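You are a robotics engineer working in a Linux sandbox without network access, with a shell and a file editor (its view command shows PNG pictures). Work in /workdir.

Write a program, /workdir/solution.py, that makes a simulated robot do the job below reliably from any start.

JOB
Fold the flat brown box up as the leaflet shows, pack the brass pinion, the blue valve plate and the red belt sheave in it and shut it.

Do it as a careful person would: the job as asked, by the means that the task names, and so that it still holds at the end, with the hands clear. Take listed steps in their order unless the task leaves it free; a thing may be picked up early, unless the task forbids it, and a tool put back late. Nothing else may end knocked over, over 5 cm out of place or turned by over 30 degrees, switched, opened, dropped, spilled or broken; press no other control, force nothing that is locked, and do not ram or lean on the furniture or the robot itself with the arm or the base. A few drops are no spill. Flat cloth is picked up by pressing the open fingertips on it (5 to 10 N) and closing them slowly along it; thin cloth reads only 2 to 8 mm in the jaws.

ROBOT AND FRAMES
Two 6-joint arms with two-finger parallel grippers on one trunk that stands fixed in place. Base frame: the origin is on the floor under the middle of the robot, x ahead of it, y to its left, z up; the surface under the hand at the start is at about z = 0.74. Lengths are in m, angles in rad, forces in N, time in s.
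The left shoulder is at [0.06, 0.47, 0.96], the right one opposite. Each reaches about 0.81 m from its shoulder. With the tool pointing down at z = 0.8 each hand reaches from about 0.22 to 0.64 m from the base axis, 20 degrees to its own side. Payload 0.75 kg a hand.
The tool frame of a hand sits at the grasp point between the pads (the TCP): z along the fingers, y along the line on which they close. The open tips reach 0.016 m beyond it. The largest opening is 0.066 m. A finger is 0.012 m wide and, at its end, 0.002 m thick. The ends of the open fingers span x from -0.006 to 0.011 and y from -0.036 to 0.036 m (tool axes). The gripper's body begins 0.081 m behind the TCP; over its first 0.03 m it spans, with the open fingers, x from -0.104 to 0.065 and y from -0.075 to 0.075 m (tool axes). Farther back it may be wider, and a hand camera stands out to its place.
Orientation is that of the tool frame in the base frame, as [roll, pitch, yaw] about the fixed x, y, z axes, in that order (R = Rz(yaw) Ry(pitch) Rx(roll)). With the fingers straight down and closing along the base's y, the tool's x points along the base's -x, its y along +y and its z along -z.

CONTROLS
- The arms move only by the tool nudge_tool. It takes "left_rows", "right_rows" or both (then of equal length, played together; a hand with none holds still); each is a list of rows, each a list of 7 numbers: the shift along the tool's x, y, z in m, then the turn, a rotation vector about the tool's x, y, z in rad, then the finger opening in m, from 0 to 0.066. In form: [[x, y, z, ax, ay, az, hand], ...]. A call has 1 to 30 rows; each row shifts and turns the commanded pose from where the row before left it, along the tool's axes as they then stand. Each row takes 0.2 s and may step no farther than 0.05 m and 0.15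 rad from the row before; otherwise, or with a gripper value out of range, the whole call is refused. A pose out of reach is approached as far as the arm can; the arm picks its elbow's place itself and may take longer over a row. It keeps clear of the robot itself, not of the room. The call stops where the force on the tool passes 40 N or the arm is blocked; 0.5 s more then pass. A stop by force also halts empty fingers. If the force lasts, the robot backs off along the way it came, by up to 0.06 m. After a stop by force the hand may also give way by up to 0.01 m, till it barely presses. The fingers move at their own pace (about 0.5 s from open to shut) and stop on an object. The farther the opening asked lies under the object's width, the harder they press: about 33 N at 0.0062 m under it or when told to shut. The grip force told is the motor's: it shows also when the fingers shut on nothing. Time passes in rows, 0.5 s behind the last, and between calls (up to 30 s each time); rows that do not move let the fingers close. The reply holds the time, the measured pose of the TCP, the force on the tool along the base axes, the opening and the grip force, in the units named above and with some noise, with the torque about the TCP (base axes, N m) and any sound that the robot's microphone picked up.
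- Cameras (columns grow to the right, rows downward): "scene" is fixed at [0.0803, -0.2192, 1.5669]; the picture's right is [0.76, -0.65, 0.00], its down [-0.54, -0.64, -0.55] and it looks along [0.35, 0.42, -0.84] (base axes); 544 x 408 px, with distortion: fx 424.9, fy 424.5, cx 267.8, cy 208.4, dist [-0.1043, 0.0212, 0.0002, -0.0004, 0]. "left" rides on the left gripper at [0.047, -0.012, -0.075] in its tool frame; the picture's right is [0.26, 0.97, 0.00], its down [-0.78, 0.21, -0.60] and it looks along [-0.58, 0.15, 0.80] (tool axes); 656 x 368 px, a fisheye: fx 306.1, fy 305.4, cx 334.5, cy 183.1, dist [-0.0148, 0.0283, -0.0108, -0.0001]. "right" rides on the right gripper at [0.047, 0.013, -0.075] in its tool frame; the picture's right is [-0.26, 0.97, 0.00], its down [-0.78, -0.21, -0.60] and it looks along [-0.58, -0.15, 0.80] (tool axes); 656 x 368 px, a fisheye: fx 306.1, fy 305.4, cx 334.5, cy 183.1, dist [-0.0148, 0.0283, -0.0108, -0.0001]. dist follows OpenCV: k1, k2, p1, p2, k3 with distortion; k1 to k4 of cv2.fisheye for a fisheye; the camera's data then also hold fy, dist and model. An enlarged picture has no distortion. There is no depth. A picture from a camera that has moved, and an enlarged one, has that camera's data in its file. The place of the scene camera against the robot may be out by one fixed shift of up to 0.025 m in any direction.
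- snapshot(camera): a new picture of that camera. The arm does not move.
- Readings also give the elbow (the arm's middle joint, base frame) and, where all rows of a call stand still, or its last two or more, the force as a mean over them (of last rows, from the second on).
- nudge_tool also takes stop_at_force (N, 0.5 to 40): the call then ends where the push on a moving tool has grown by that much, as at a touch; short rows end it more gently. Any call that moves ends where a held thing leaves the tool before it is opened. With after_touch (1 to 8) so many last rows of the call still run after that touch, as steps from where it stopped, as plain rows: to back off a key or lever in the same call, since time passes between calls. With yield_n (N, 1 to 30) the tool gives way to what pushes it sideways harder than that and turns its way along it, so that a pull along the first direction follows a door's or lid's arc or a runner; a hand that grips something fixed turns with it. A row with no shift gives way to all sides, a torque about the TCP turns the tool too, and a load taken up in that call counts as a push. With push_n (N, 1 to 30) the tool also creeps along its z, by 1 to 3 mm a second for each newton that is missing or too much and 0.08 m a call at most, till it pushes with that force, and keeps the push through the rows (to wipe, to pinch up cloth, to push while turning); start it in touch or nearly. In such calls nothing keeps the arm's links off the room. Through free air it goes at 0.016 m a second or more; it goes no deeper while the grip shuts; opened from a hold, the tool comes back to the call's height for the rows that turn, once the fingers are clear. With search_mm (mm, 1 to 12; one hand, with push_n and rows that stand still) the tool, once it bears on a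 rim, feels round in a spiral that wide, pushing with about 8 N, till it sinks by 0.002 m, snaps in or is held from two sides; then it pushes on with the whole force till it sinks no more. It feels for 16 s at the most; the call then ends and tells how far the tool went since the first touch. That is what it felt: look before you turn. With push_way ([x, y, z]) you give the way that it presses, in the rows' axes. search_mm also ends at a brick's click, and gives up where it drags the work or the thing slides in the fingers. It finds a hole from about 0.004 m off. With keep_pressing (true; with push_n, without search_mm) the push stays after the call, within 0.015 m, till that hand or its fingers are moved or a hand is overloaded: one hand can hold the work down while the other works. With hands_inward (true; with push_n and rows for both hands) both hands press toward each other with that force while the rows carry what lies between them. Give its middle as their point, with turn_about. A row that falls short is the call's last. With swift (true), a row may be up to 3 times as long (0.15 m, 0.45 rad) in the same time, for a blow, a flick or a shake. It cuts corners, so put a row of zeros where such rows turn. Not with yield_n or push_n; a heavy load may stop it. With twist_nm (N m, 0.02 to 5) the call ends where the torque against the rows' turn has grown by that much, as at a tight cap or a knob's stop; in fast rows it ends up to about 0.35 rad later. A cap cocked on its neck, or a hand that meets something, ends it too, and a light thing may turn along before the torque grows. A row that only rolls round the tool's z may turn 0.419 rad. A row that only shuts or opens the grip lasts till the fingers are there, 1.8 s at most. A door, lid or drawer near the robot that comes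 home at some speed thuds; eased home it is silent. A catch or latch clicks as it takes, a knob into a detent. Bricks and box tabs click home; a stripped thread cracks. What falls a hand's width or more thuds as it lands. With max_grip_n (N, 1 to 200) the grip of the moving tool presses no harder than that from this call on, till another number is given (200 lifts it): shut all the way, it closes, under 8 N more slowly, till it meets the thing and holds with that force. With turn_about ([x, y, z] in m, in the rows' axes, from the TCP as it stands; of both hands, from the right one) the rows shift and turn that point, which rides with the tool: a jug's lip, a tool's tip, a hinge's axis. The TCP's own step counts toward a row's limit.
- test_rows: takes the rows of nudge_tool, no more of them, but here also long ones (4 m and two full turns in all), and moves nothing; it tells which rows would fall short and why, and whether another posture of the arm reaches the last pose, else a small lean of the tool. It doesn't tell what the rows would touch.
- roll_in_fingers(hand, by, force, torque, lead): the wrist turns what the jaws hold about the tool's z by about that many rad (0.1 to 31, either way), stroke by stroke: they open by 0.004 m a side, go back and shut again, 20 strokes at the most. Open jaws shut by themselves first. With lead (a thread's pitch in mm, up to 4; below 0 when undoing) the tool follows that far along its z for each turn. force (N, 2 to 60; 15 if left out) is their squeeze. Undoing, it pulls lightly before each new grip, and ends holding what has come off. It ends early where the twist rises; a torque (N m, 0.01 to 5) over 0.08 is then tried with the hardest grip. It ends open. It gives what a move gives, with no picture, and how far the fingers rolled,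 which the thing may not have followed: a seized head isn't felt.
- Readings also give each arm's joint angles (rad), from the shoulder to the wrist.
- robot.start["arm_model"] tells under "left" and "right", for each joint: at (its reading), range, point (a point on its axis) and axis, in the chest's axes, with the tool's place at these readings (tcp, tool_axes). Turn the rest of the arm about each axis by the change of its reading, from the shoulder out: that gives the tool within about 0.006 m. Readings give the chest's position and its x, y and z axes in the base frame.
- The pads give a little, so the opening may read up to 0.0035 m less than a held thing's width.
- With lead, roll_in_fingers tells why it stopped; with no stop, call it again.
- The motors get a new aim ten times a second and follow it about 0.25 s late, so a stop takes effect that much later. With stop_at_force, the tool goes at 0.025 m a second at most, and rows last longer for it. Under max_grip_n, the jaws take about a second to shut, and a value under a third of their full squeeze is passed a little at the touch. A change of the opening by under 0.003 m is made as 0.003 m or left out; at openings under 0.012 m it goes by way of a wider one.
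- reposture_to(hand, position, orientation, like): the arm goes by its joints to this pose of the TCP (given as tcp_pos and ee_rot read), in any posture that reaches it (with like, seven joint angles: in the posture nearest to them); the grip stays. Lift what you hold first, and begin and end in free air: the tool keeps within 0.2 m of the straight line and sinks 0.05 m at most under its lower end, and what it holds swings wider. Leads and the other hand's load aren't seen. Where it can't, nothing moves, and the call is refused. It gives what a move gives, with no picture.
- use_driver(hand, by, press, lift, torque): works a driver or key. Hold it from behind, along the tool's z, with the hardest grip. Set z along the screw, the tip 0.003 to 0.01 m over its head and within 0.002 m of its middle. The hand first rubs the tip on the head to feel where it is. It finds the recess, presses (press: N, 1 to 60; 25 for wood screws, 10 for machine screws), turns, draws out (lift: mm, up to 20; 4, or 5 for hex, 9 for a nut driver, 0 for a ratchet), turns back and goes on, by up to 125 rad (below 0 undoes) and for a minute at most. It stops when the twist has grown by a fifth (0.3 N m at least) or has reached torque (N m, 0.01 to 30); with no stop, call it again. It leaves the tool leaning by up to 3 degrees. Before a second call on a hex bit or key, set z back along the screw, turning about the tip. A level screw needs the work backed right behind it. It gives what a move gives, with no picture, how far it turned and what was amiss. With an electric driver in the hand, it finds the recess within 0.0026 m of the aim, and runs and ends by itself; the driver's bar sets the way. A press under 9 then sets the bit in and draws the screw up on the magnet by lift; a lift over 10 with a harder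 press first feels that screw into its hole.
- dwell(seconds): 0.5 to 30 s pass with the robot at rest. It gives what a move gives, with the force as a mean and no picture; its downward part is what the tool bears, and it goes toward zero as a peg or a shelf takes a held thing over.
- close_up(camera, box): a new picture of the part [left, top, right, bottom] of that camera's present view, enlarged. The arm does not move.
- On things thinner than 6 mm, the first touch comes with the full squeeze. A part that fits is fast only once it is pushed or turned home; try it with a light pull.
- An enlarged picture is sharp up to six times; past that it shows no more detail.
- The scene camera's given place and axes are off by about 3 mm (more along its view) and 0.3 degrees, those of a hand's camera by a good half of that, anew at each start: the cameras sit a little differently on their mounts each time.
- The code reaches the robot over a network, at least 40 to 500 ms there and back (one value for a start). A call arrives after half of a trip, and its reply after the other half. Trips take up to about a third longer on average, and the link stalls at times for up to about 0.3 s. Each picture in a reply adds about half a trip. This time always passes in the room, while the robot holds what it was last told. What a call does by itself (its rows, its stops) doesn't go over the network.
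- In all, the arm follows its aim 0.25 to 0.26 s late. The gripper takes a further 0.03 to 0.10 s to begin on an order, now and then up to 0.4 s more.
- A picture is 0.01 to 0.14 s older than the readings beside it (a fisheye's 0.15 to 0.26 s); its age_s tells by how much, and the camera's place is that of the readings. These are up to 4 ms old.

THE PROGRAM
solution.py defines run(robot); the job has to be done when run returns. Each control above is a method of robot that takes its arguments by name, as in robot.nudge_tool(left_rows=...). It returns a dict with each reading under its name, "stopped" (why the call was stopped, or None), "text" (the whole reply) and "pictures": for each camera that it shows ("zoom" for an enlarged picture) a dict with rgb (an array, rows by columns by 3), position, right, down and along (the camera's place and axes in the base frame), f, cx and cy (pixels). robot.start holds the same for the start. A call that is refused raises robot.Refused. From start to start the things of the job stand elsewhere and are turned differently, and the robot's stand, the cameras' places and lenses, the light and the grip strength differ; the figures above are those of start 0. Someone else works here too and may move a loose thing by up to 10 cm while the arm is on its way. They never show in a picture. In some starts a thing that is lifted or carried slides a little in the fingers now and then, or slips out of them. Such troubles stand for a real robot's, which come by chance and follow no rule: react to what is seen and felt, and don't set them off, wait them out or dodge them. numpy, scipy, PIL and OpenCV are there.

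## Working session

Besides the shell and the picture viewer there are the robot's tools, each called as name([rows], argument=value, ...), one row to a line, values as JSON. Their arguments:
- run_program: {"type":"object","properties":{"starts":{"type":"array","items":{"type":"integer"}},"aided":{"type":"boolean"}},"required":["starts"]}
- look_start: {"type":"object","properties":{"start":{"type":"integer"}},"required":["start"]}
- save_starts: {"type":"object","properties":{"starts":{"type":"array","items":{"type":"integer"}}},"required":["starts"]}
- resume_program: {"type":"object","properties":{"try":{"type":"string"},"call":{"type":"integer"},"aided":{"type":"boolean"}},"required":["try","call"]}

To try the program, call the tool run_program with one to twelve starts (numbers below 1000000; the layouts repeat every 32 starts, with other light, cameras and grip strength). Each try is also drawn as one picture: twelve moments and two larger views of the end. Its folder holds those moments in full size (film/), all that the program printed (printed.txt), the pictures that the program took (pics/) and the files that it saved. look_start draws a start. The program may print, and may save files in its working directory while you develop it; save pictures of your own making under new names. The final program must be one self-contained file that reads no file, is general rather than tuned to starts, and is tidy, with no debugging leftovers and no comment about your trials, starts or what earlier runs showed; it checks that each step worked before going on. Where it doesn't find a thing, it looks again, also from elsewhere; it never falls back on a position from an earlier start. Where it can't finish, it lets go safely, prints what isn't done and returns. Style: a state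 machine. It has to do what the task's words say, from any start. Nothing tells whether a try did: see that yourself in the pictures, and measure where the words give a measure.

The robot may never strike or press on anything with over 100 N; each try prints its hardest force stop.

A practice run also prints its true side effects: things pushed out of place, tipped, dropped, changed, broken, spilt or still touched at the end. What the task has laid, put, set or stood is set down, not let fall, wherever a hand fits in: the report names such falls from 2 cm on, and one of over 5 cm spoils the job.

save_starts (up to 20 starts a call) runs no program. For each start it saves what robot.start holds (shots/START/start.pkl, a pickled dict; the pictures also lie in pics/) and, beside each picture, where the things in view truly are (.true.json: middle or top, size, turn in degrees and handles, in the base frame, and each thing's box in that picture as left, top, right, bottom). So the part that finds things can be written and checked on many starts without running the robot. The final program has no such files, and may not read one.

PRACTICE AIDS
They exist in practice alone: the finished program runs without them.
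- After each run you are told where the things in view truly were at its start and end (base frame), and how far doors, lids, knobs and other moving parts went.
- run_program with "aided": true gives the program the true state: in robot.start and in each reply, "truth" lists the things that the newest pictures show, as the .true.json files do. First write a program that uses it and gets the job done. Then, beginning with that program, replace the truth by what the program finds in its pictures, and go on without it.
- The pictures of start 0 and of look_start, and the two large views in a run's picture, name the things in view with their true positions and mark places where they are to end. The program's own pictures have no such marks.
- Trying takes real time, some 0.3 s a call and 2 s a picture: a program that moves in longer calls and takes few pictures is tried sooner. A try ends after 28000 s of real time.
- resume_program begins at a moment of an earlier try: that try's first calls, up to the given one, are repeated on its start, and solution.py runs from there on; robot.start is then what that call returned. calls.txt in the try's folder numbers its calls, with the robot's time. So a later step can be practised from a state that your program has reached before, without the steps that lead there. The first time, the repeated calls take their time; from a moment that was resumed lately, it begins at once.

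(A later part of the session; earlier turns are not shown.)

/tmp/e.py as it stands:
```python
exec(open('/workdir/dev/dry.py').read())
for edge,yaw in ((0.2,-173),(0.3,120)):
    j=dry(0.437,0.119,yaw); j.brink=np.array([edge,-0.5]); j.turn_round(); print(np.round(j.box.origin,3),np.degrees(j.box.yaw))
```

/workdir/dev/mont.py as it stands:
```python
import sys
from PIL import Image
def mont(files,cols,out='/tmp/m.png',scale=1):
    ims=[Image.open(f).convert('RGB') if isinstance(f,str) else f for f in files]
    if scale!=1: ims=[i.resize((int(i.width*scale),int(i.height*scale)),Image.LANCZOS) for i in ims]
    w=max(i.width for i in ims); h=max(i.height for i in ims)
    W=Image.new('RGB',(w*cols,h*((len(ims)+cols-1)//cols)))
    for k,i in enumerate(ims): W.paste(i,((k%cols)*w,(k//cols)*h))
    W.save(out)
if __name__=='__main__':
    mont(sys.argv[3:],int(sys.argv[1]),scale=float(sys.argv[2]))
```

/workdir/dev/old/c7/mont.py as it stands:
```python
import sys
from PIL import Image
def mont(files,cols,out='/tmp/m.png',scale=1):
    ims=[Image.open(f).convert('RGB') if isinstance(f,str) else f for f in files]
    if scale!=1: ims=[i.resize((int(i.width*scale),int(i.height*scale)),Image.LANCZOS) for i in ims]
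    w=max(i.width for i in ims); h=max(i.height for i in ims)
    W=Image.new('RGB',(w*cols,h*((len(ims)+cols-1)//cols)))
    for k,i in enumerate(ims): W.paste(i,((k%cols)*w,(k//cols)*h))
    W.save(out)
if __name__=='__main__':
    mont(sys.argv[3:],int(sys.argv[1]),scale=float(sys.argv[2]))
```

```bash
cd /workdir && cat dev/60_pack.py dev/70_lid.py; python3 /tmp/e.py
```

```text
LEAN = 15
BODY = np.array([(x, y, -0.094) for x in (-0.034, 0.03) for y in (-0.075, 0.075)]
                + [(0.064, y, -0.084) for y in (-0.028, 0.028)] + [(-0.118, y, -0.096) for y in (-0.022, 0.022)])
LOOKOUTS = [(0.27, -0.32), (0.28, -0.12), (0.42, -0.34), (0.36, 0.0),
            (0.34, -0.24), (0.44, -0.16), (0.32, -0.4), (0.25, -0.22)]
PARKING = [np.array([x, y, TABLE + THICK]) for x in np.arange(0.32, 0.57, 0.02) for y in (-0.23, -0.27, -0.31)]


def leaning(heading):
    """Tool axes that lean toward a heading and close across it."""
    return rz(heading) @ ry(-np.radians(LEAN)) @ DOWN


class Packing(Hands):
    """Finding, taking and placing the parts, with the right hand."""

    def survey(self, *needed):
        """Finds the parts; for those needed it looks again from elsewhere."""
        missing = set(needed)
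        for lookout in [None] + LOOKOUTS:
            if lookout:
                point = np.array([*lookout, TABLE + 0.2])
                self.hover(self.right, point, self.upright(self.right, point, 0), OPEN, point[2])
            self.arms.play()
            views = self.view(self.right), self.view()
            for part in self.parts:
                near, far = (part.find(view, self.box) for view in views)
                share, place, yaw = near if near[0] > min(0.7, far[0]) else far
                self.found(part, near, far)  #dev
                if share > 0.55:
                    part.place, part.yaw = place, yaw
                    missing.discard(part)
            if not missing:
                return
        raise Trouble(f"the {missing.pop().name} is not to be seen")

    def room(self, part, points, box=True):
        """How far these points keep from the other parts and from the box."""
        outlines = [other.footprint for other in self.parts if other is not part] + ([self.box.footprint] if box else [])
        return min(-cv2.pointPolygonTest(np.float32(outline), (point[0], point[1]), True)
                   for outline in outlines for point in points)

    def footing(self, part, place):
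        """How far the part would keep from the table's edges there."""
        return min(place[:2] - self.brink) - part.radius

    def grip(self, part, place):
        """The room that the handiest grip on the part would have there, and the tool's axes for it."""
        shoulder, grips = self.right.shoulder, []
        outward = np.arctan2(*(place - shoulder)[1::-1])
        for turn in np.radians(np.arange(-90, 91, 15)) if part.round else [wrap(2 * (part.yaw - outward)) / 2]:
            axes = leaning(outward + turn)
            tip = place - 0.013 * UP
            fingers = [tip + side * 0.036 * axes[:, 1] for side in (-1, 1)]
            room = min(0.572 - np.linalg.norm(tip - (HAND + TIP[2]) * axes[:, 2] - shoulder),
                       (tip + BODY @ axes.T)[:, 0].min() - 0.19,
                       self.room(part, fingers, self.box.angle["far side"] > 45) - 0.012, 0.02)
            grips.append((room - 0.002 * abs(turn), axes))
        return max(grips, key=lambda grip: grip[0])

    def approach(self, part, axes, opening):
        """Goes over a part and tells whether it still lies there."""
        expected = part.place
        self.hover(self.right, expected - 0.075 * axes[:, 2] + 0.012 * axes[:, 0], axes, opening)
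        self.survey(part)
        return np.linalg.norm(part.place - expected) < 0.015

    def back_off(self, part):
        """Rises from a part and looks where it lies now."""
        arm = self.right
        self.rise(arm)
        tip, axes = arm.target
        arm.line(tip + 0.04 * axes[:, 0] + 0.02 * UP, opening=OPEN)
        self.survey(part)

    def slide(self, part, goal):
        """Draws a part over its support with the fingertips on its top."""
        arm = self.right
        axes = self.upright(arm, part.place, 0) if part.place[0] > 0.3 else self.tool(-20, 0, 90)
        if self.approach(part, axes, 0.022):
            arm.line(part.place + 0.025 * UP)
            self.land(arm, part.place - 0.001 * UP, 8)
            self.probe('on')  #dev
            way = (goal - part.place) * (1, 1, 0)
            arm.line(force=arm.last.force + 3 * unit(way))
            arm.line(arm.target[0] + way, pace=0.012)
            arm.wait(1)
            self.probe('slid')  #dev
            self.back_off(part)

    def handier(self, part):
        """A place near the part, with a free way to it, where it is easier to take."""
        def worth(goal):
            clear = min(self.room(part, np.linspace(part.place, goal, 5)[1:]) - part.radius, self.footing(part, goal))
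            return min(self.grip(part, goal)[0], 0.01) + min(clear, 0.005) - 0.05 * np.linalg.norm(goal - part.place)

        return max((part.place + far * np.array([*way, 0]) for far in (0.03, 0.06, 0.09) for way in CIRCLE), key=worth)

    def pick(self, part):
        """Tries to take a part and tells whether the fingers hold it."""
        arm = self.right
        room, axes = self.grip(part, part.place)
        if room < 0:
            self.slide(part, self.handier(part))
            return False
        if not self.approach(part, axes, OPEN):
            return False
        axes = axes if part.round else self.grip(part, part.place)[1]
        tip = part.place - 0.012 * UP + 0.002 * np.cross(axes[:, 1], UP)
        arm.line(tip + 0.025 * UP, axes, pace=0.02)
        arm.line(tip, pace=0.008)
        arm.wait(1)
        self.probe('down')  #dev
        arm.wait(5, 0.0)
        self.arms.play()
        self.probe('shut')  #dev
        if abs(arm.opening - part.width) < 0.006:
            return True
        arm.wait(3, OPEN)
        self.back_off(part)
        return False

    def set_down(self, tip, axes):
        """Takes the held part there: low over the table, and higher only at the tray's walls."""
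        arm = self.right
        start, was = arm.target
        over_box = 0.07 if self.box.angle["far side"] > 45 else 0.04
        for share in np.linspace(0, 1, 2 + int(np.linalg.norm(tip - start) / 0.028)):
            point = start + share * (tip - start)
            apart = max(np.abs(self.box.local(point)[:2]) - (92, 77))
            point[2] = TABLE + np.interp(apart, (65, 95), (over_box, 0.04))
            arm.line(point, was @ rotation(share * rotvec(was.T @ axes)), pace=0.03)
        arm.line(tip + 0.015 * UP, pace=0.015)
        arm.line(tip, pace=0.005)
        arm.line(force=-3 * UP, rows=2)
        self.arms.play(carrying=True)
        self.probe('set')  #dev

    def carry(self, part, goal, heading):
        """Takes the part in the fingers to a place of its top's middle, or back if the way is barred."""
        arm = self.right
        tip, axes = arm.target
        try:
            self.set_down(goal + (tip[2] - part.place[2]) * UP, leaning(heading))
        except Trouble as trouble:
            print(f"Carrying the {part.name}: {trouble}")
            if arm.opening > part.width - 0.008:
                self.set_down(tip, axes)
        arm.line(opening=part.width + 0.012, force=np.zeros(3), rows=4)
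        self.back_off(part)

    def park(self, part):
        """Puts a part aside, clear of the ground that the folding takes."""
        def worth(goal):
            room = min(self.room(part, [goal]), 3 * self.footing(part, goal), 0.07)
            return room - 0.03 * np.linalg.norm(goal - part.place)

        for _ in range(8):
            if part.footprint[:, 1].max() < -0.185 and self.grip(part, part.place)[0] > 0:
                return
            if self.pick(part):
                goal = max(PARKING, key=worth)
                self.carry(part, goal, np.arctan2(*(goal - self.right.shoulder)[1::-1]))
        raise Trouble(f"the {part.name} could not be put aside")

    def pack(self, part):
        for _ in range(8):
            u, v, _ = self.box.local(part.place)
            if np.hypot(u - part.spot[0], v - part.spot[1]) < 12:
                return
            if abs(u) < 88 and abs(v) < 72:
                self.slide(part, self.box.at(*part.spot, 21))
            elif self.pick(part):
                self.carry(part, self.box.at(*part.spot, 21), self.box.yaw + np.pi / 2)
        raise Trouble(f"the {part.name} could not be packed")

    def clear_ground(self):
        self.stand_by(self.left)
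        self.survey(*self.parts)
        for part in sorted(self.parts, key=lambda part: part.place[1]) + self.parts:
            self.park(part)

    def pack_all(self):
        self.stand_by(self.right)
        self.look()
        self.survey(*self.parts)
        for part in self.parts * 2:
            self.pack(part)


CLOSING = [{"back wall": 87, "lid": lid} for lid in range(92, 70, -4)]
LID_SHAPES = CLOSING + [{"back wall": wall, "lid": lid} for wall in range(0, 64, 9) for lid in range(0, 61, 5)]
EDGE_LEAN = (8, -18, 100)


class Undone(Trouble):
    """The work of an earlier state has to be done again."""

    def __init__(self, text, state):
        super().__init__(text)
        self.state = state


class Shutting(Card):
    """From the tray to the shut box."""

    def tow(self, x, y, slack=0.015):
        """Takes the front wall between the fingers and slides the tray there, square to the robot."""
        for _ in range(5):
            if np.linalg.norm(self.box.origin[:2] - (x, y)) < slack and abs(self.box.yaw) < 5 * slack:
                return
            near = np.linalg.norm(self.box.at(-30, -73, 290) - self.right.shoulder) < 0.59
            arm, goal = (self.right, Box(x, y)) if near else (self.left, Box(0.37, 0.07))
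            self.stand_by(self.left if near else self.right)
            self.hover(arm, self.box.at(0, -73, 0), self.tool(8, 0, 90), 0.05, SAFE if near else TABLE + 0.22)
            self.look(folds=[LID_SHAPES])
            arm.line(self.box.at(0, -73, 62), self.tool(8, 0, 90))
            arm.line(self.box.at(0, -73, 30), pace=0.012)
            arm.wait(5, 0.004)
            self.arms.play()
            self.probe('wall')  #dev
            if 0.006 < arm.opening < 0.013:
                self.box.origin, self.box.axes = goal.origin.copy(), goal.axes
                arm.line(self.box.at(0, -73, 30), self.tool(8, 0, 90), pace=0.01)
                arm.wait(2)
            arm.wait(3, 0.05)
            self.rise(arm, TABLE + (0.1 if near else 0.22))
            self.look(8, 4, [LID_SHAPES])
        raise Trouble("the tray does not come along")

    def astride(self, arm, point, finger, lean, opening, push, **how):
        """Moves the front (-1) or rear (1) fingertip of a hand that opens along the box to a point."""
        across = self.box.way(0, cos(lean), sin(lean))
        arm.line(point - finger * across * opening / 2, self.tool(0, lean, 90), opening, self.box.way(0, *push), **how)

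    def lift_lid(self, arm, holder):
        """Brings the lid's edge high enough for a finger to get under it."""
        for _ in range(5):
            if self.box.on("flap", 0, 302)[2] > TABLE + 0.014:
                return
            flap = Flap(self.box, "back wall", 0, 225.5, self.tool(*EDGE_LEAN), OPEN)
            self.raise_edge(arm, holder, flap, 11, 29)
            self.let_down(arm, holder, flap)
            self.look(folds=[sweep("lid", 0, 30)])
        raise Trouble("the lid's edge does not come up")

    def lead_lid(self, arm, slopes, places):
        """Swings the lid up with one finger, which is at these places on it at these slopes.

        While the back wall rises the finger has to move outward, or the lid's crease would buckle instead."""
        box = self.box
        back, first = box.angle["back wall"], box.angle["back wall"] + box.angle["lid"]
        behind = max(box.local(box.on("flap", 0, v))[1] for v in (265, 302)) + 12 + 20 * sin(first)
        _, v, w = np.maximum(box.local(box.on("lid", 0, np.interp(first, slopes, places), -16)), (0, -100, 5))
        self.hover(arm, box.at(0, behind - 16, w + 45), self.tool(0, -60, 90), OPEN, TABLE + 0.12)
        self.astride(arm, box.at(0, behind, w + 15), 1, -60, OPEN, (0, 0), pace=0.025)
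        self.astride(arm, box.at(0, behind, w), 1, -60, OPEN, (0, 0), pace=0.008)
        self.astride(arm, box.at(0, v, w), 1, -60, OPEN, (0, 0), pace=0.01)
        self.probe('under')  #dev
        for slope in np.arange(slopes[-1], first, -4.5)[::-1]:
            wall = np.interp(slope, (first, max(112, first + 40)), (back, 90))
            box.angle.update({"back wall": wall, "lid": slope - wall})
            spot = box.on("lid", 0, np.interp(slope, slopes, places), -1.5)
            self.astride(arm, spot, 1, -60, OPEN, (-1.2 * sin(slope), 1.2 * cos(slope)), pace=0.03)
            if len(arm.steps) > 3: self.probe(f'sw {slope:.0f}x')  #dev

    def raise_back(self):
        """Swings the lid up until the back wall stands against the ears."""
        arm, holder = self.left, self.right
        self.stand_by(arm)
        self.tow(0.39, -0.01)
        if self.box.on("flap", 0, 302)[2] < TABLE + 0.05:
            self.hover(arm, self.box.at(0, 230, 0), self.tool(*EDGE_LEAN), OPEN)
        self.pin(holder, 0, 0, self.tool(0, 26, 0))
        self.check_hold(holder)
        self.lift_lid(arm, holder)
        self.lead_lid(arm, (30, 90, 112), (276, 289, 289))
        arm.wait(6)
        self.probe('top')  #dev
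        for slope, radius in [(slope, 210) for slope in range(100, 39, -10)] + [(35, 260)]:
            spot = self.box.at(0, 76.5 + radius * cos(slope), radius * sin(slope))
            self.astride(arm, spot, 1, -60, OPEN, (0, 0), pace=0.045)
        self.arms.level()
        self.rise(holder, TABLE + 0.12)
        self.box.angle.update({"back wall": 38, "lid": 12})
        self.look(folds=[LID_SHAPES])
        if self.box.angle["back wall"] < 15:
            raise Trouble("the back wall did not come up")

    def lay_lid(self, u, v):
        """The right hand presses the lid down on the table and holds it there."""
        arm = self.right
        angles = {crease: self.box.angle[crease] for crease in ("back wall", "lid")}
        path = [self.box.copy({crease: angle * share for crease, angle in angles.items()}).on("lid", u, v, 3)
                for share in np.linspace(1.3, 0, 3 + int(abs(sum(angles.values())) / 4))]
        self.hover(arm, path[0], self.tool(0, 26, 0), 0.0)
        for tip in path:
            arm.line(tip)
        self.probe('laid')  #dev
        self.land(arm, self.box.at(u, v, 2), 25)
        self.tracker.expect(dict.fromkeys(angles, 0), 0.5)

    def fold_wing(self, sign):
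        wing, lean = SIDES[sign] + " wing", (-11 * sign, -28 if sign > 0 else -22, 180 + 10 * sign)
        self.stand_by(self.left)
        self.tow(0.39 if sign > 0 else 0.435, -0.11)
        self.lay_lid(0, 148 if sign > 0 else 140)
        self.arms.level()
        self.hover(self.left, self.box.at(0, 280, 0), self.tool(*lean), OPEN)
        self.hover(self.left, self.box.at(100 * sign, 195, 0), self.tool(*lean), OPEN)
        self.check_hold(self.right, [sweep(wing, 0, 120)] if self.box.angle[wing] > 5 else ())
        self.fold_up(wing, 38.5, (195, lean, OPEN), (222, lean, 0.03), 90.5, 95, 0.14)

    def fold_flap(self):
        """The flap is left half way: its spring is what keeps the lid shut."""
        self.tow(0.435, -0.11, 0.04)
        self.hover(self.left, self.box.at(0, 310, 0), self.tool(*EDGE_LEAN), OPEN)
        self.arms.level()
        self.lay_lid(-25, 178)
        self.look()
        self.fold_up("flap", 37, (5, EDGE_LEAN, OPEN), (40, (0, -26, 90), 0.024), 42, 50, 0.2)

    def on_flap(self, lid, flap, radius):
        """The place on the flap's outer face, so many mm from its crease, with the back wall upright."""
        return self.box.copy({"back wall": 90, "lid": lid, "flap": flap}).on("flap", 0, 265 + radius, -1.5)

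    def lower_lid(self, arm, holder):
        """Swings the lid over the tray. The hand on the rim then goes round the flap to a place over it."""
        self.lead_lid(arm, (30, 95, 115, 145), (240, 247, 247, 233))
        self.probe('swend')  #dev
        box = self.box
        for share in (0.8, 0.6, 0.4, 0.2, 0):
            self.astride(arm, box.on("lid", 0, 226 + 7 * share, -1.5), 1, -60, share * OPEN, (-0.5, -0.9))
        self.probe('swshut')  #dev
        self.arms.level()
        holder.line(force=np.zeros(3), rows=2)
        holder.line(box.at(0, -76, 56), pace=0.008)
        holder.line(box.at(0, -150, 80), pace=0.03)
        self.arms.level()
        self.astride(arm, box.copy({"lid": 61}).on("lid", 0, 225, -1.5), 1, -60, 0.0, (-0.5, -0.9), rows=4)
        self.astride(holder, box.at(0, -165, 125), -1, 22, 0.036, (0, 0), pace=0.03)
        self.astride(holder, box.at(0, -140, 135), -1, 22, 0.036, (0, 0))
        self.tracker.expect({"back wall": 88}, 1)
        self.tracker.expect({"lid": 65}, 3)
        if self.tracker.misfit(self.check_hold(arm)) > 0.1:
            raise Trouble("the lid has slipped off the finger")
        self.probe('swung')  #dev
        if self.lid_under(arm) < 58:
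            raise Undone("the lid meets something on its way down", State.FAR_WING)

    def lid_under(self, arm):
        """The angle of the lid, as told by the fingertips on it."""
        _, v, w = self.box.local(arm.pose[0])
        return np.degrees(np.arctan2(76.5 - v, w - 48))

    def tuck_flap(self, arm, other):
        """One finger bends the flap in behind the front wall, the other keeps the lid down; the other hand backs the box."""
        box, go = self.box, partial(self.astride, arm)
        lid, rest = self.lid_under(other), box.angle["flap"]
        go(self.on_flap(lid, rest, 19) + box.way(0, -0.01, 0.02), -1, 22, 0.036, (0, 0))
        go(self.on_flap(lid, rest, 19), -1, 22, 0.036, (0, 0), pace=0.007)
        go(self.on_flap(lid + 1, rest + 14, 19), -1, 22, 0.036, (1.2, -1), rows=4)
        self.arms.level()
        self.probe('taken')  #dev
        other.line(other.target[0] + box.way(0, 0.025, 0.01), force=np.zeros(3), rows=2)
        other.line(box.at(0, 100, 75), self.tool(0, -45, 90), pace=0.035)
        other.line(box.at(0, 95, 32), pace=0.02)
        other.line(box.at(0, 79, 32), force=box.way(0, -2, 0), pace=0.005)
        self.arms.level()
        self.probe('stop')  #dev
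        go(self.on_flap(66, 105, 19), -1, 22, 0.036, (6, -2), rows=7)
        other.line(force=box.way(0, -5, 0), rows=7)
        arm.wait(2)
        self.probe('bent')  #dev
        for lid in np.linspace(66, 77, 7)[1:]:
            go(self.on_flap(lid, 105, 19), -1, np.interp(lid, (66, 72), (22, 18)), 0.036, (6, -2))
        arm.wait(2)
        self.probe('in')  #dev
        self.arms.level()
        other.line(force=box.way(0, -1, 0), rows=3)
        for share in np.linspace(0, 1, 4):
            go(box.at(0, -29, 64), 1, 16 - 16 * share, 0.036 + 0.01 * share, (4 * (1 - share), -2))
        self.probe('free')  #dev
        for share in np.linspace(0.2, 1, 5):
            go(box.at(0, -29, 64 - 16 * share), 1, 0, min(0.058, 0.046 + 0.02 * share), (0, -2))
        for force in range(2, 11):
            arm.line(force=-force * UP, rows=2)
            self.arms.play()
            self.probe('down')  #dev
            if box.local(arm.pose[0])[2] < 49:
                break

    def shut_lid(self):
        self.stand_by(self.left)
        if self.box.angle["back wall"] < 75:
            self.tow(0.39, -0.01)
            self.pin(self.right, 0, -63, self.tool(0, 60, 90), 15, 47)
            self.check_hold(self.right, [LID_SHAPES] + [sweep("flap", 0, 90)] * int(self.box.angle["back wall"] > 20))
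            if self.box.angle["flap"] < 42:
                raise Undone("the flap has been bent back", State.FLAP)
            self.lower_lid(self.left, self.right)
            self.tuck_flap(self.right, self.left)
            self.left.line(self.box.at(0, 110, 45), force=np.zeros(3))
        else:
            self.pin(self.right, 0, -45, self.tool(8, 0, 90), 6, 46)
        self.stand_by(self.left, self.right)
        self.left.wait(10)
        self.tracker.expect({**CLOSING[0], "flap": 87}, 4)
        scores = self.tracker.scan(self.look(8, 3, [LID_SHAPES]), CLOSING)
        self.note('shut', np.round(scores - scores.max()))  #dev
        if self.box.angle["back wall"] < 75 or scores[:2].max() < scores.max() - 300:
            raise Trouble("the lid did not stay down")
stroke/turn_round            n= 17 gap=21@5 l: body 88 base@13 q3 1.17 q5 0.99 dq 0.10 x 0.37..0.54 q456 [ 0.   1.  -1.6] | r: body 82 L@13 q3 0.99 q5 0.97 dq 0.14 x 0.36..0.54 q456 [0.  1.  1.6]
drag/stroke                  n= 15 gap=17@12 l: body 88 base@9 q3 1.34 q5 0.70 dq 0.06 x 0.26..0.54 q456 [ 0.   0.7 -1.6] | r: body 82 L@0 q3 1.03 q5 0.97 dq 0.02 x 0.26..0.54 q456 [0.  1.1 1.6]
stroke/turn_round            n=  6 gap=17@4 l: body 88 base@0 q3 1.88 q5 0.70 dq 0.06 x 0.26..0.43 q456 [ 0.   0.9 -1.6] | r: body 88 L@0 q3 0.99 q5 1.12 dq 0.04 x 0.26..0.44 q456 [0.  1.3 1.6]
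stroke/turn_round            n= 12 gap=19@0 l: body 88 base@8 q3 1.73 q5 0.77 dq 0.12 x 0.29..0.47 q456 [ 0.   0.8 -1.6] | r: body 88 fBE@8 q3 1.04 q5 1.09 dq 0.04 x 0.22..0.40 q456 [0.  1.1 1.6]
drag/stroke                  n= 12 gap=16@5 l: body 88 base@2 q3 1.76 q5 0.66 dq 0.03 x 0.22..0.47 q456 [ 0.   0.7 -1.6] | r: body 84 L@9 q3 1.03 q5 1.01 dq 0.05 x 0.22..0.48 q456 [0.  1.  1.6]
stroke/turn_round            n=  6 gap=29@0 l: body 88 base@0 q3 1.95 q5 0.66 dq 0.06 x 0.22..0.40 q456 [ 0.   0.9 -1.6] | r: body 84 base@0 q3 0.99 q5 1.01 dq 0.04 x 0.30..0.48 q456 [0.  1.2 1.6]
stroke/turn_round            n= 13 gap=2@1 l: body 88 base@9 q3 1.73 q5 0.77 dq 0.12 x 0.26..0.47 q456 [ 0.   0.8 -1.6] | r: body 88 fS@9 q3 1.00 q5 1.13 dq 0.05 x 0.22..0.41 q456 [0.  1.1 1.6]
drag/stroke                  n= 11 gap=11@5 l: body 88 base@0 q3 1.76 q5 0.66 dq 0.03 x 0.22..0.47 q456 [ 0.   0.7 -1.6] | r: body 83 base@8 q3 1.02 q5 0.98 dq 0.04 x 0.22..0.47 q456 [0.  1.  1.6]
stroke/turn_round            n=  6 gap=21@3 l: body 88 base@0 q3 1.95 q5 0.66 dq 0.06 x 0.22..0.40 q456 [ 0.   0.9 -1.6] | r: body 83 base@0 q3 0.99 q5 0.98 dq 0.04 x 0.29..0.47 q456 [0.  1.1 1.6]
stroke/turn_round            n= 13 gap=5@1 l: body 88 base@9 q3 1.73 q5 0.77 dq 0.12 x 0.26..0.47 q456 [ 0.   0.8 -1.6] | r: body 88 base@9 q3 0.99 q5 1.13 dq 0.08 x 0.22..0.41 q456 [0.  1.1 1.6]
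drag/stroke                  n= 11 gap=13@5 l: body 88 base@3 q3 1.76 q5 0.66 dq 0.05 x 0.22..0.47 q456 [ 0.   0.7 -1.6] | r: body 83 base@8 q3 1.02 q5 0.98 dq 0.03 x 0.22..0.47 q456 [0.  1.  1.6]
stroke/turn_round            n=  6 gap=21@0 l: body 88 base@0 q3 1.95 q5 0.66 dq 0.06 x 0.22..0.40 q456 [ 0.   0.9 -1.6] | r: body 83 base@0 q3 0.99 q5 0.98 dq 0.04 x 0.29..0.47 q456 [0.  1.1 1.6]
[0.329 0.037 0.741] -1.1126614607530336
stroke/turn_round            n= 16 gap=23@12 l: body 88 fBE@12 q3 1.26 q5 0.76 dq 0.12 x 0.27..0.45 q456 [ 0.   0.8 -1.6] | r: body 77 nW@12 q3 0.99 q5 0.89 dq 0.14 x 0.34..0.51 q456 [0.  0.9 1.6]
drag/stroke                  n= 12 gap=20@3 l: body 88 base@2 q3 1.49 q5 0.76 dq 0.06 x 0.27..0.53 q456 [ 0.   0.9 -1.6] | r: body 77 nW@0 q3 1.02 q5 0.89 dq 0.04 x 0.28..0.51 q456 [0.  1.  1.6]
stroke/turn_round            n=  6 gap=32@0 l: body 88 base@0 q3 1.46 q5 0.91 dq 0.05 x 0.36..0.53 q456 [ 0.   1.1 -1.6] | r: body 84 nBE@0 q3 0.99 q5 1.00 dq 0.04 x 0.28..0.47 q456 [0.  1.2 1.6]
stroke/turn_round            n= 13 gap=23@0 l: body 88 BW@9 q3 1.58 q5 0.74 dq 0.12 x 0.28..0.45 q456 [ 0.   0.7 -1.6] | r: body 67 nS@9 q3 1.00 q5 0.77 dq 0.09 x 0.35..0.52 q456 [0.  0.8 1.6]
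drag/stroke                  n= 12 gap=38@6 l: body 88 BW@1 q3 1.50 q5 0.74 dq 0.07 x 0.28..0.53 q456 [ 0.   0.9 -1.6] | r: body 67 nS@0 q3 1.02 q5 0.77 dq 0.06 x 0.28..0.52 q456 [0.  1.  1.6]
stroke/turn_round            n=  6 gap=43@5 l: body 88 base@0 q3 1.47 q5 0.91 dq 0.05 x 0.37..0.53 q456 [ 0.   1.1 -1.6] | r: body 84 nS@0 q3 0.99 q5 1.00 dq 0.04 x 0.28..0.47 q456 [0.  1.2 1.6]
[0.406 0.037 0.741] 5.408440973835345
```

```bash
cd /workdir && ls shots/25 shots/25/pics && cat shots/25/pics/*scene*.true.json | head -c 3000; python3 dev/mont.py 2 1.5 shots/25/pics/*scene.png shots/57/pics/*scene.png shots/24/pics/*scene.png shots/21/pics/*scene.png; cat dev/harness.py; cat dev/geo.py
```

```text
shots/25:
pics
start.pkl

shots/25/pics:
000_left.json
000_left.png
000_left.true.json
000_right.json
000_right.png
000_right.true.json
000_scene.json
000_scene.png
000_scene.true.json
{"time_s": 0.0, "things": [{"name": "flat brown box", "centre": [0.437, 0.119, 0.741], "size": [0.183, 0.153, 0.003], "yaw": -173.0, "tilt": 0, "foot_top_z": [0.74, 0.743], "box": [186, 162, 291, 219]}, {"name": "brass pinion", "centre": [0.566, -0.262, 0.749], "size": [0.047, 0.047, 0.018], "yaw": 81.0, "tilt": 0, "foot_top_z": [0.74, 0.758], "box": [352, 288, 384, 317]}, {"name": "flat brown box inside", "top": [0.437, 0.117, 0.743], "size": [0.156, 0.116], "yaw": -173.0}, {"name": "blue valve plate", "centre": [0.346, -0.183, 0.749], "size": [0.066, 0.04, 0.018], "yaw": -91.0, "tilt": 0, "foot_top_z": [0.74, 0.758], "box": [208, 275, 238, 315]}, {"name": "red belt sheave", "centre": [0.445, -0.294, 0.749], "size": [0.05, 0.05, 0.018], "yaw": 108.0, "tilt": 0, "foot_top_z": [0.74, 0.758], "box": [286, 318, 319, 351]}, {"name": "flat brown box right side", "centre": [0.324, 0.105, 0.741], "moves":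 "turns", "axis": [-0.12, 0.99, 0.0], "pivot": [0.346, 0.107, 0.741], "now": 0.0, "shut_open": [90.0, 0.0], "box": [168, 179, 207, 224]}, {"name": "flat brown box right front ear", "centre": [0.311, 0.206, 0.741], "handles": [[0.313, 0.228, 0.741]], "moves": "turns", "axis": [0.99, 0.12, 0.0], "pivot": [0.314, 0.177, 0.741], "now": -0.0, "shut_open": [90.0, 0.0], "box": [164, 167, 186, 184]}, {"name": "flat brown box right back ear", "centre": [0.336, 0.007, 0.741], "handles": [[0.343, -0.012, 0.741]], "moves": "turns", "axis": [-0.99, -0.12, 0.0], "pivot": [0.332, 0.032, 0.741], "now": 0.0, "shut_open": [90.0, 0.0], "box": [186, 218, 213, 238]}, {"name": "flat brown box front wall", "centre": [0.425, 0.217, 0.741], "moves": "turns", "axis": [0.99, 0.12, 0.0], "pivot": [0.428, 0.195, 0.741], "now": -0.0, "shut_open": [90.0, 0.0], "box": [181, 153, 264, 178]}, {"name": "flat brown box wall top", "centre": [0.422, 0.243, 0.741], "moves": "turns", "axis": [0.99, 0.12, 0.0], "pivot": [0.422, 0.24, 0.741], "now": -0.0, "shut_open": [90.0, 0.0], "box": [182, 152, 256, 168]}, {"name": "flat brown box back wall", "centre": [0.45, 0.02, 0.741], "moves": "turns", "axis": [-0.99, -0.12, 0.0], "pivot": [0.447, 0.043, 0.741], "now": -0.0, "shut_open": [90.0, 0.0], "box": [207, 197, 301, 232]}, {"name": "flat brown box right lid wing", "centre": [0.358, -0.089, 0.741], "handles": [[0.348, -0.1, 0.741]], "moves": "turns", "axis": [-0.12, 0.99, 0.0], "pivot": [0.375, -0.084, 0.741], "now": 0.0, "shut_open": [90.0, 0.0], "box": [204, 233, 240, 279]}, {"name": "flat brown box lid flap", "centre": [0.472, -0.162, 0.741], "handles": [[0.474, -0.172, 0.741]], "moves": "turns", "axis": [-0.99, -0.12, 0.0], "pivot": [0.47, -0.144, 0.741], "now": 0.0, "shut_open": [90.0, 0.0], "box": [245, 255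, 335, 294]}, {"name": "flat brown box inner wall", "centre": [0.418, 0.268, 0.741], "handles": [[0.417, 0.282, 0.741]], "moves": "turns", "axis": [0.99, 0.12, 0.0], "pivot": [0.421, 0.246, 0.741], "now": 0.0, "shut_open": [90.0, 0.0], "box": [179, 144, 255, 167]}, {"name": "flat brown bo

class Counted:
    angles={}; seen={}; things={}
    def __init__(s, robot, n=0): s._r=robot; s.start=robot.start; s.Refused=robot.Refused; s.n=n
    def __getattr__(s,k):
        f=getattr(s._r,k)
        def g(**kw):
            s.n+=1; r=f(**kw); s.angles.update(true_angles(r)); s.things.update(truth(r))
            if 'flat brown box' in truth(r): s.seen['truth']=r['truth']
            if 'clock' in r: s.seen['clock']=r['clock']
            if r.get('heard'): log('   HEARD',s.n,r['heard'])
            return r
        return g
import builtins, time as _time
VERBOSE=False; STOP=None; _t0=_time.time()
def log(*a):
    with open('log.txt','a') as f: builtins.print(*a,file=f)
    if VERBOSE: builtins.print(*a)
def print(*a,**k):
    with open('log.txt','a') as f: builtins.print('!!',*a,file=f)
    builtins.print(*[str(x)[:170] for x in a])
class Stop(BaseException): pass
def save(job,name):
    job.arms.play()
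    r=job.robot; rep=job.arms.reply; job.arms.reply={k:v for k,v in rep.items() if k!='pictures'}
    def flat(o): return {k:v for k,v in o.__dict__.items() if k not in ('robot','arms','left','right','both','tracker','box','scene','parts','views')}
    pickle.dump(dict(n=r.n,parts=[(p.place,p.yaw) for p in job.parts],scene={k:v for k,v in job.scene.picture.items() if k!='rgb'},job=flat(job),arms=flat(job.arms),tracker=flat(job.tracker),box=flat(job.box),angles=dict(r.angles),left={**flat(job.left),'done':tuple(job.left.done)},right={**flat(job.right),'done':tuple(job.right.done)}),open(f'state_{r.n}_{name}.pkl','wb'))
    log(f'## call {r.n} {name} real {_time.time()-_t0:.0f}')
def entered(job,state):
    save(job,state.name)
    if state.name==STOP: raise Stop
Hands.entered=entered; Hands.note=lambda s,*a: log('  ',*a)
def begin(robot,state=None):
    C=Counted(robot)
    if state:
        import base64; S=pickle.loads(base64.b64decode(state)); C.n=S['n']; C.angles.update(S.get('angles',{}))
        C.start={**S['arms']['reply'],'pictures':{'scene':{**S['scene'],'rgb':np.zeros((408,544,3),np.uint8)}}}
    job=Job(C); JOB[:]=[job]
    if state:
        for k,o in dict(job=job,arms=job.arms,left=job.left,right=job.right,tracker=job.tracker,box=job.box).items(): o.__dict__.update(S[k])
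        for a in job.arms.both: a.done=Step(*a.done)
        for p,x in zip(job.parts,S.get('parts',[])): p.place,p.yaw=x
    return job
def whole(robot,first='FIND'):
    j=begin(robot,STATE)
    try: j.run(State[first])
    except Stop: pass
    print(' '.join(f"{SHORT[c]}={j.robot.angles.get(c,0):.0f}" for c in CREASES),f'real {_time.time()-_t0:.0f}')
    return j
def rep(job,tag,*arms):
    log('  ',tag,tdiff(job.arms.reply),*[f"| {a.name[0]} {np.round(job.box.local(a.pose[0])).astype(int)} e{np.round(job.box.axes.T@(a.pose[0]-a.target[0])*1000).astype(int)} F{np.round(job.box.axes.T@a.force).astype(int)} g{a.opening*1000:.1f}".replace('  ',' ').replace('[ ','[') for a in arms])
def zoom(job,name,size=0.13,at=(0,0,20)):
    im=job.overview(job.box.at(*at),size).picture['rgb']; cv2.imwrite(f'z_{job.robot.n:03d}_{name}.png',np.asarray(im)[...,::-1])
def err(job):
    r=job.robot.seen; B=truth(r).get('flat brown box'); b=job.box
    s=f"t={r.get('clock',0):.0f} "
    if B: s+=f"d{np.round((b.origin[:2]-B['centre'][:2])*1000).astype(int)}{np.degrees(b.yaw)-B['yaw']:.0f} @{B['centre'][:2]}{B['yaw']:.0f}"+(f" TILT{B['tilt']}" if B['tilt'] else '')
    else: s+=f"est@{np.round(b.origin[:2],3)}{np.degrees(b.yaw):.0f}"
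    for c,a in b.angle.items():
        t=job.robot.angles.get(c,0); was=job.said.get(c,(0,0))
        if abs(a-was[1])>=2 or abs(t-was[0])>=2: s+=f" {SHORT[c]}={t:.0f}/{a:.0f}"+(f"({job.tracker.doubt(c):.0f})" if job.tracker.doubt(c)>2.5 else ''); job.said[c]=t,a
    return s
_look=Hands.look
def look(self,*a,**k):
    n=self.robot.n; views=_look(self,*a,**k)
    ims=[draw(self.tracker,v) for v in views]; ims=[cv2.resize(i,(int(i.shape[1]*400/i.shape[0]),400),interpolation=cv2.INTER_AREA) for i in ims]
    cv2.imwrite(f'd_{self.robot.n:03d}.jpg',np.hstack(ims)[...,::-1])
    if not isinstance(next(iter(self.__dict__.setdefault('said',{}).values()),()),tuple): self.said={}
    log(f'look {self.robot.n}',self.fits,f'm{self.misfit:.2f}',err(self)); return views
Hands.look=look
def probe(self,tag):
    if PROBE is True or str(tag).split()[0] in PROBE or not any(a.steps for a in self.arms.both):
        self.arms.play(); rep(self,tag,*([a for a in self.arms.both if a.done.force[2]>-14 and a.target[0][2]<TABLE+0.19] or self.arms.both))
        if str(tag).split()[0] in ZOOM and not str(tag).split()[-1].isdigit():
            zoom(self,str(tag).replace(' ','_'),0.16,(0,0,60))
            for a in self.arms.both: cv2.imwrite(f'z_{self.robot.n:03d}_{a.name}.png',np.asarray(self.view(a).picture['rgb'])[...,::-1])
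Hands.probe=probe; PROBE=[]; ZOOM=[]
_told={}
def tdiff(r):
    B=truth(r).get('flat brown box',{}); now={SHORT[c]:round(a) for c,a in true_angles(r).items()}
    now={k:v for k,v in now.items() if abs(_told.get(k,0)-v)>=2}
    if B and (B['tilt'] or np.hypot(*np.subtract(B['centre'][:2],_told.get('xy',(0,0))))>0.0025): now['@']=f"{B['centre'][:2]}{B['yaw']:.0f}"+(f"T{B['tilt']}" if B['tilt'] else ''); _told['xy']=B['centre'][:2]
    _told.update(now); return ' '.join(f'{k}={v}' for k,v in now.items())
def halted(self,moving,stop): log('   HALT',stop[:40],[(a.name,np.round(a.force).tolist(),round(a.opening*1000,1)) for a in self.both])
Arms.halted=halted
def found(self,part,near,far):
    T=self.robot.things.get(part.name)
    def f(x): return f"{x[0]:.2f}"+('' if x[1] is None or x[0]<0.5 else f"{np.round((x[1][:2]-T['centre'][:2])*1000).astype(int)}"+('' if part.round else f"{(np.degrees(x[2])-T['yaw']+90)%180-90:.0f}") if T else f"{np.round(x[1][:2],3)}")
    self.__dict__.setdefault('ftxt',[]).append(f"{part.paint} {T['centre'][:2] if T else ''} {f(near)} {f(far)}")
    if part is self.parts[-1]: log('  seen',self.robot.n,' | '.join(self.__dict__.pop('ftxt')))
Hands.found=found
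EVERY=False
_take=Arms.take
def take(self,reply):
    _take(self,reply)
    if EVERY: rep(JOB[0],f'call {self.robot.n}',*self.both)
Arms.take=take; JOB=[]
# offline clearance model of the gripper (tool frame, mm, origin at the TCP)
from scipy.spatial import cKDTree
def _box(x0,x1,y0,y1,z0,z1,s=5):
    g=[np.linspace(a,b,max(2,int(abs(b-a)/s)+1)) for a,b in ((x0,x1),(y0,y1),(z0,z1))]
    P=np.stack(np.meshgrid(*g,indexing='ij'),-1).reshape(-1,3)
    m=np.zeros(len(P),bool)
    for k in range(3): m|=(P[:,k]==g[k][0])|(P[:,k]==g[k][-1])
    return P[m]
def _finger():
    out=[]
    for z in np.r_[np.arange(16,-20,-2.),np.arange(-20,-80,-4.)]:
        d=16-z; hw=min(30,5.5+d*24.5/68); y0=min(d*0.087,6); y1=min(1.5+d*0.424,32)
        for x in np.linspace(2.5-hw,2.5+hw,max(4,int(hw))): out+=[(x,y0,z),(x,y1,z)]
        for y in np.linspace(y0,y1,max(2,int((y1-y0)/3))): out+=[(2.5-hw,y,z),(2.5+hw,y,z)]
    return np.array(out)
FINGER=_finger()
GBODY=np.vstack([_box(-32,32,-75,75,-103,-78),_box(38,66,-28,28,-105,-68),_box(-115,-65,-22,22,-125,-80),_box(-70,-30,-12,12,-125,-100),_box(-32,32,-32,32,-200,-103)])
def cloud(tip,axes,opening):
    g=opening*500
    F=[FINGER+(0,g,0),(FINGER+(0,g,0))*(1,-1,1)]
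    return [tip+(P/1000-TIP)@axes.T for P in (F[0],F[1],GBODY)]
def panel_gap(box,P,names=None):
    out={}
    for name in names or NAMES:
        axes,shift=box.frame(name); q=(P-shift)@axes*1000
        poly=np.array(PANELS[name][3],float); a=poly; b=np.roll(poly,-1,0); e=b-a
        t=np.clip(((q[:,None,:2]-a)*e).sum(2)/(e*e).sum(1),0,1); d=np.linalg.norm(q[:,None,:2]-a-t[...,None]*e,axis=2).min(1)
        c=((a[:,1]>q[:,1:2])!=(b[:,1]>q[:,1:2]))&(q[:,0:1]<e[:,0]*(q[:,1:2]-a[:,1])/(e[:,1]+1e-12)+a[:,0]); d[c.sum(1)%2==1]=0
        out[name]=np.where(d>0,np.hypot(d,np.maximum(abs(q[:,2])-1.5,0)),abs(q[:,2])-1.5).min()
    return out
def clear(box,tip,axes,opening,lim=12):
    s=[]
    for tag,P in zip(('f+','f-','body'),cloud(tip,axes,opening)):
        g={SHORT.get(k,k):v for k,v in panel_gap(box,P).items()}; g['table']=(P[:,2].min()-TABLE)*1000
        s+=[f'{tag}:{k}={v:.0f}' for k,v in g.items() if v<lim]
    return ' '.join(s)
def apart(a,b):
    return cKDTree(np.vstack(cloud(*a))).query(np.vstack(cloud(*b)))[0].min()*1000
```

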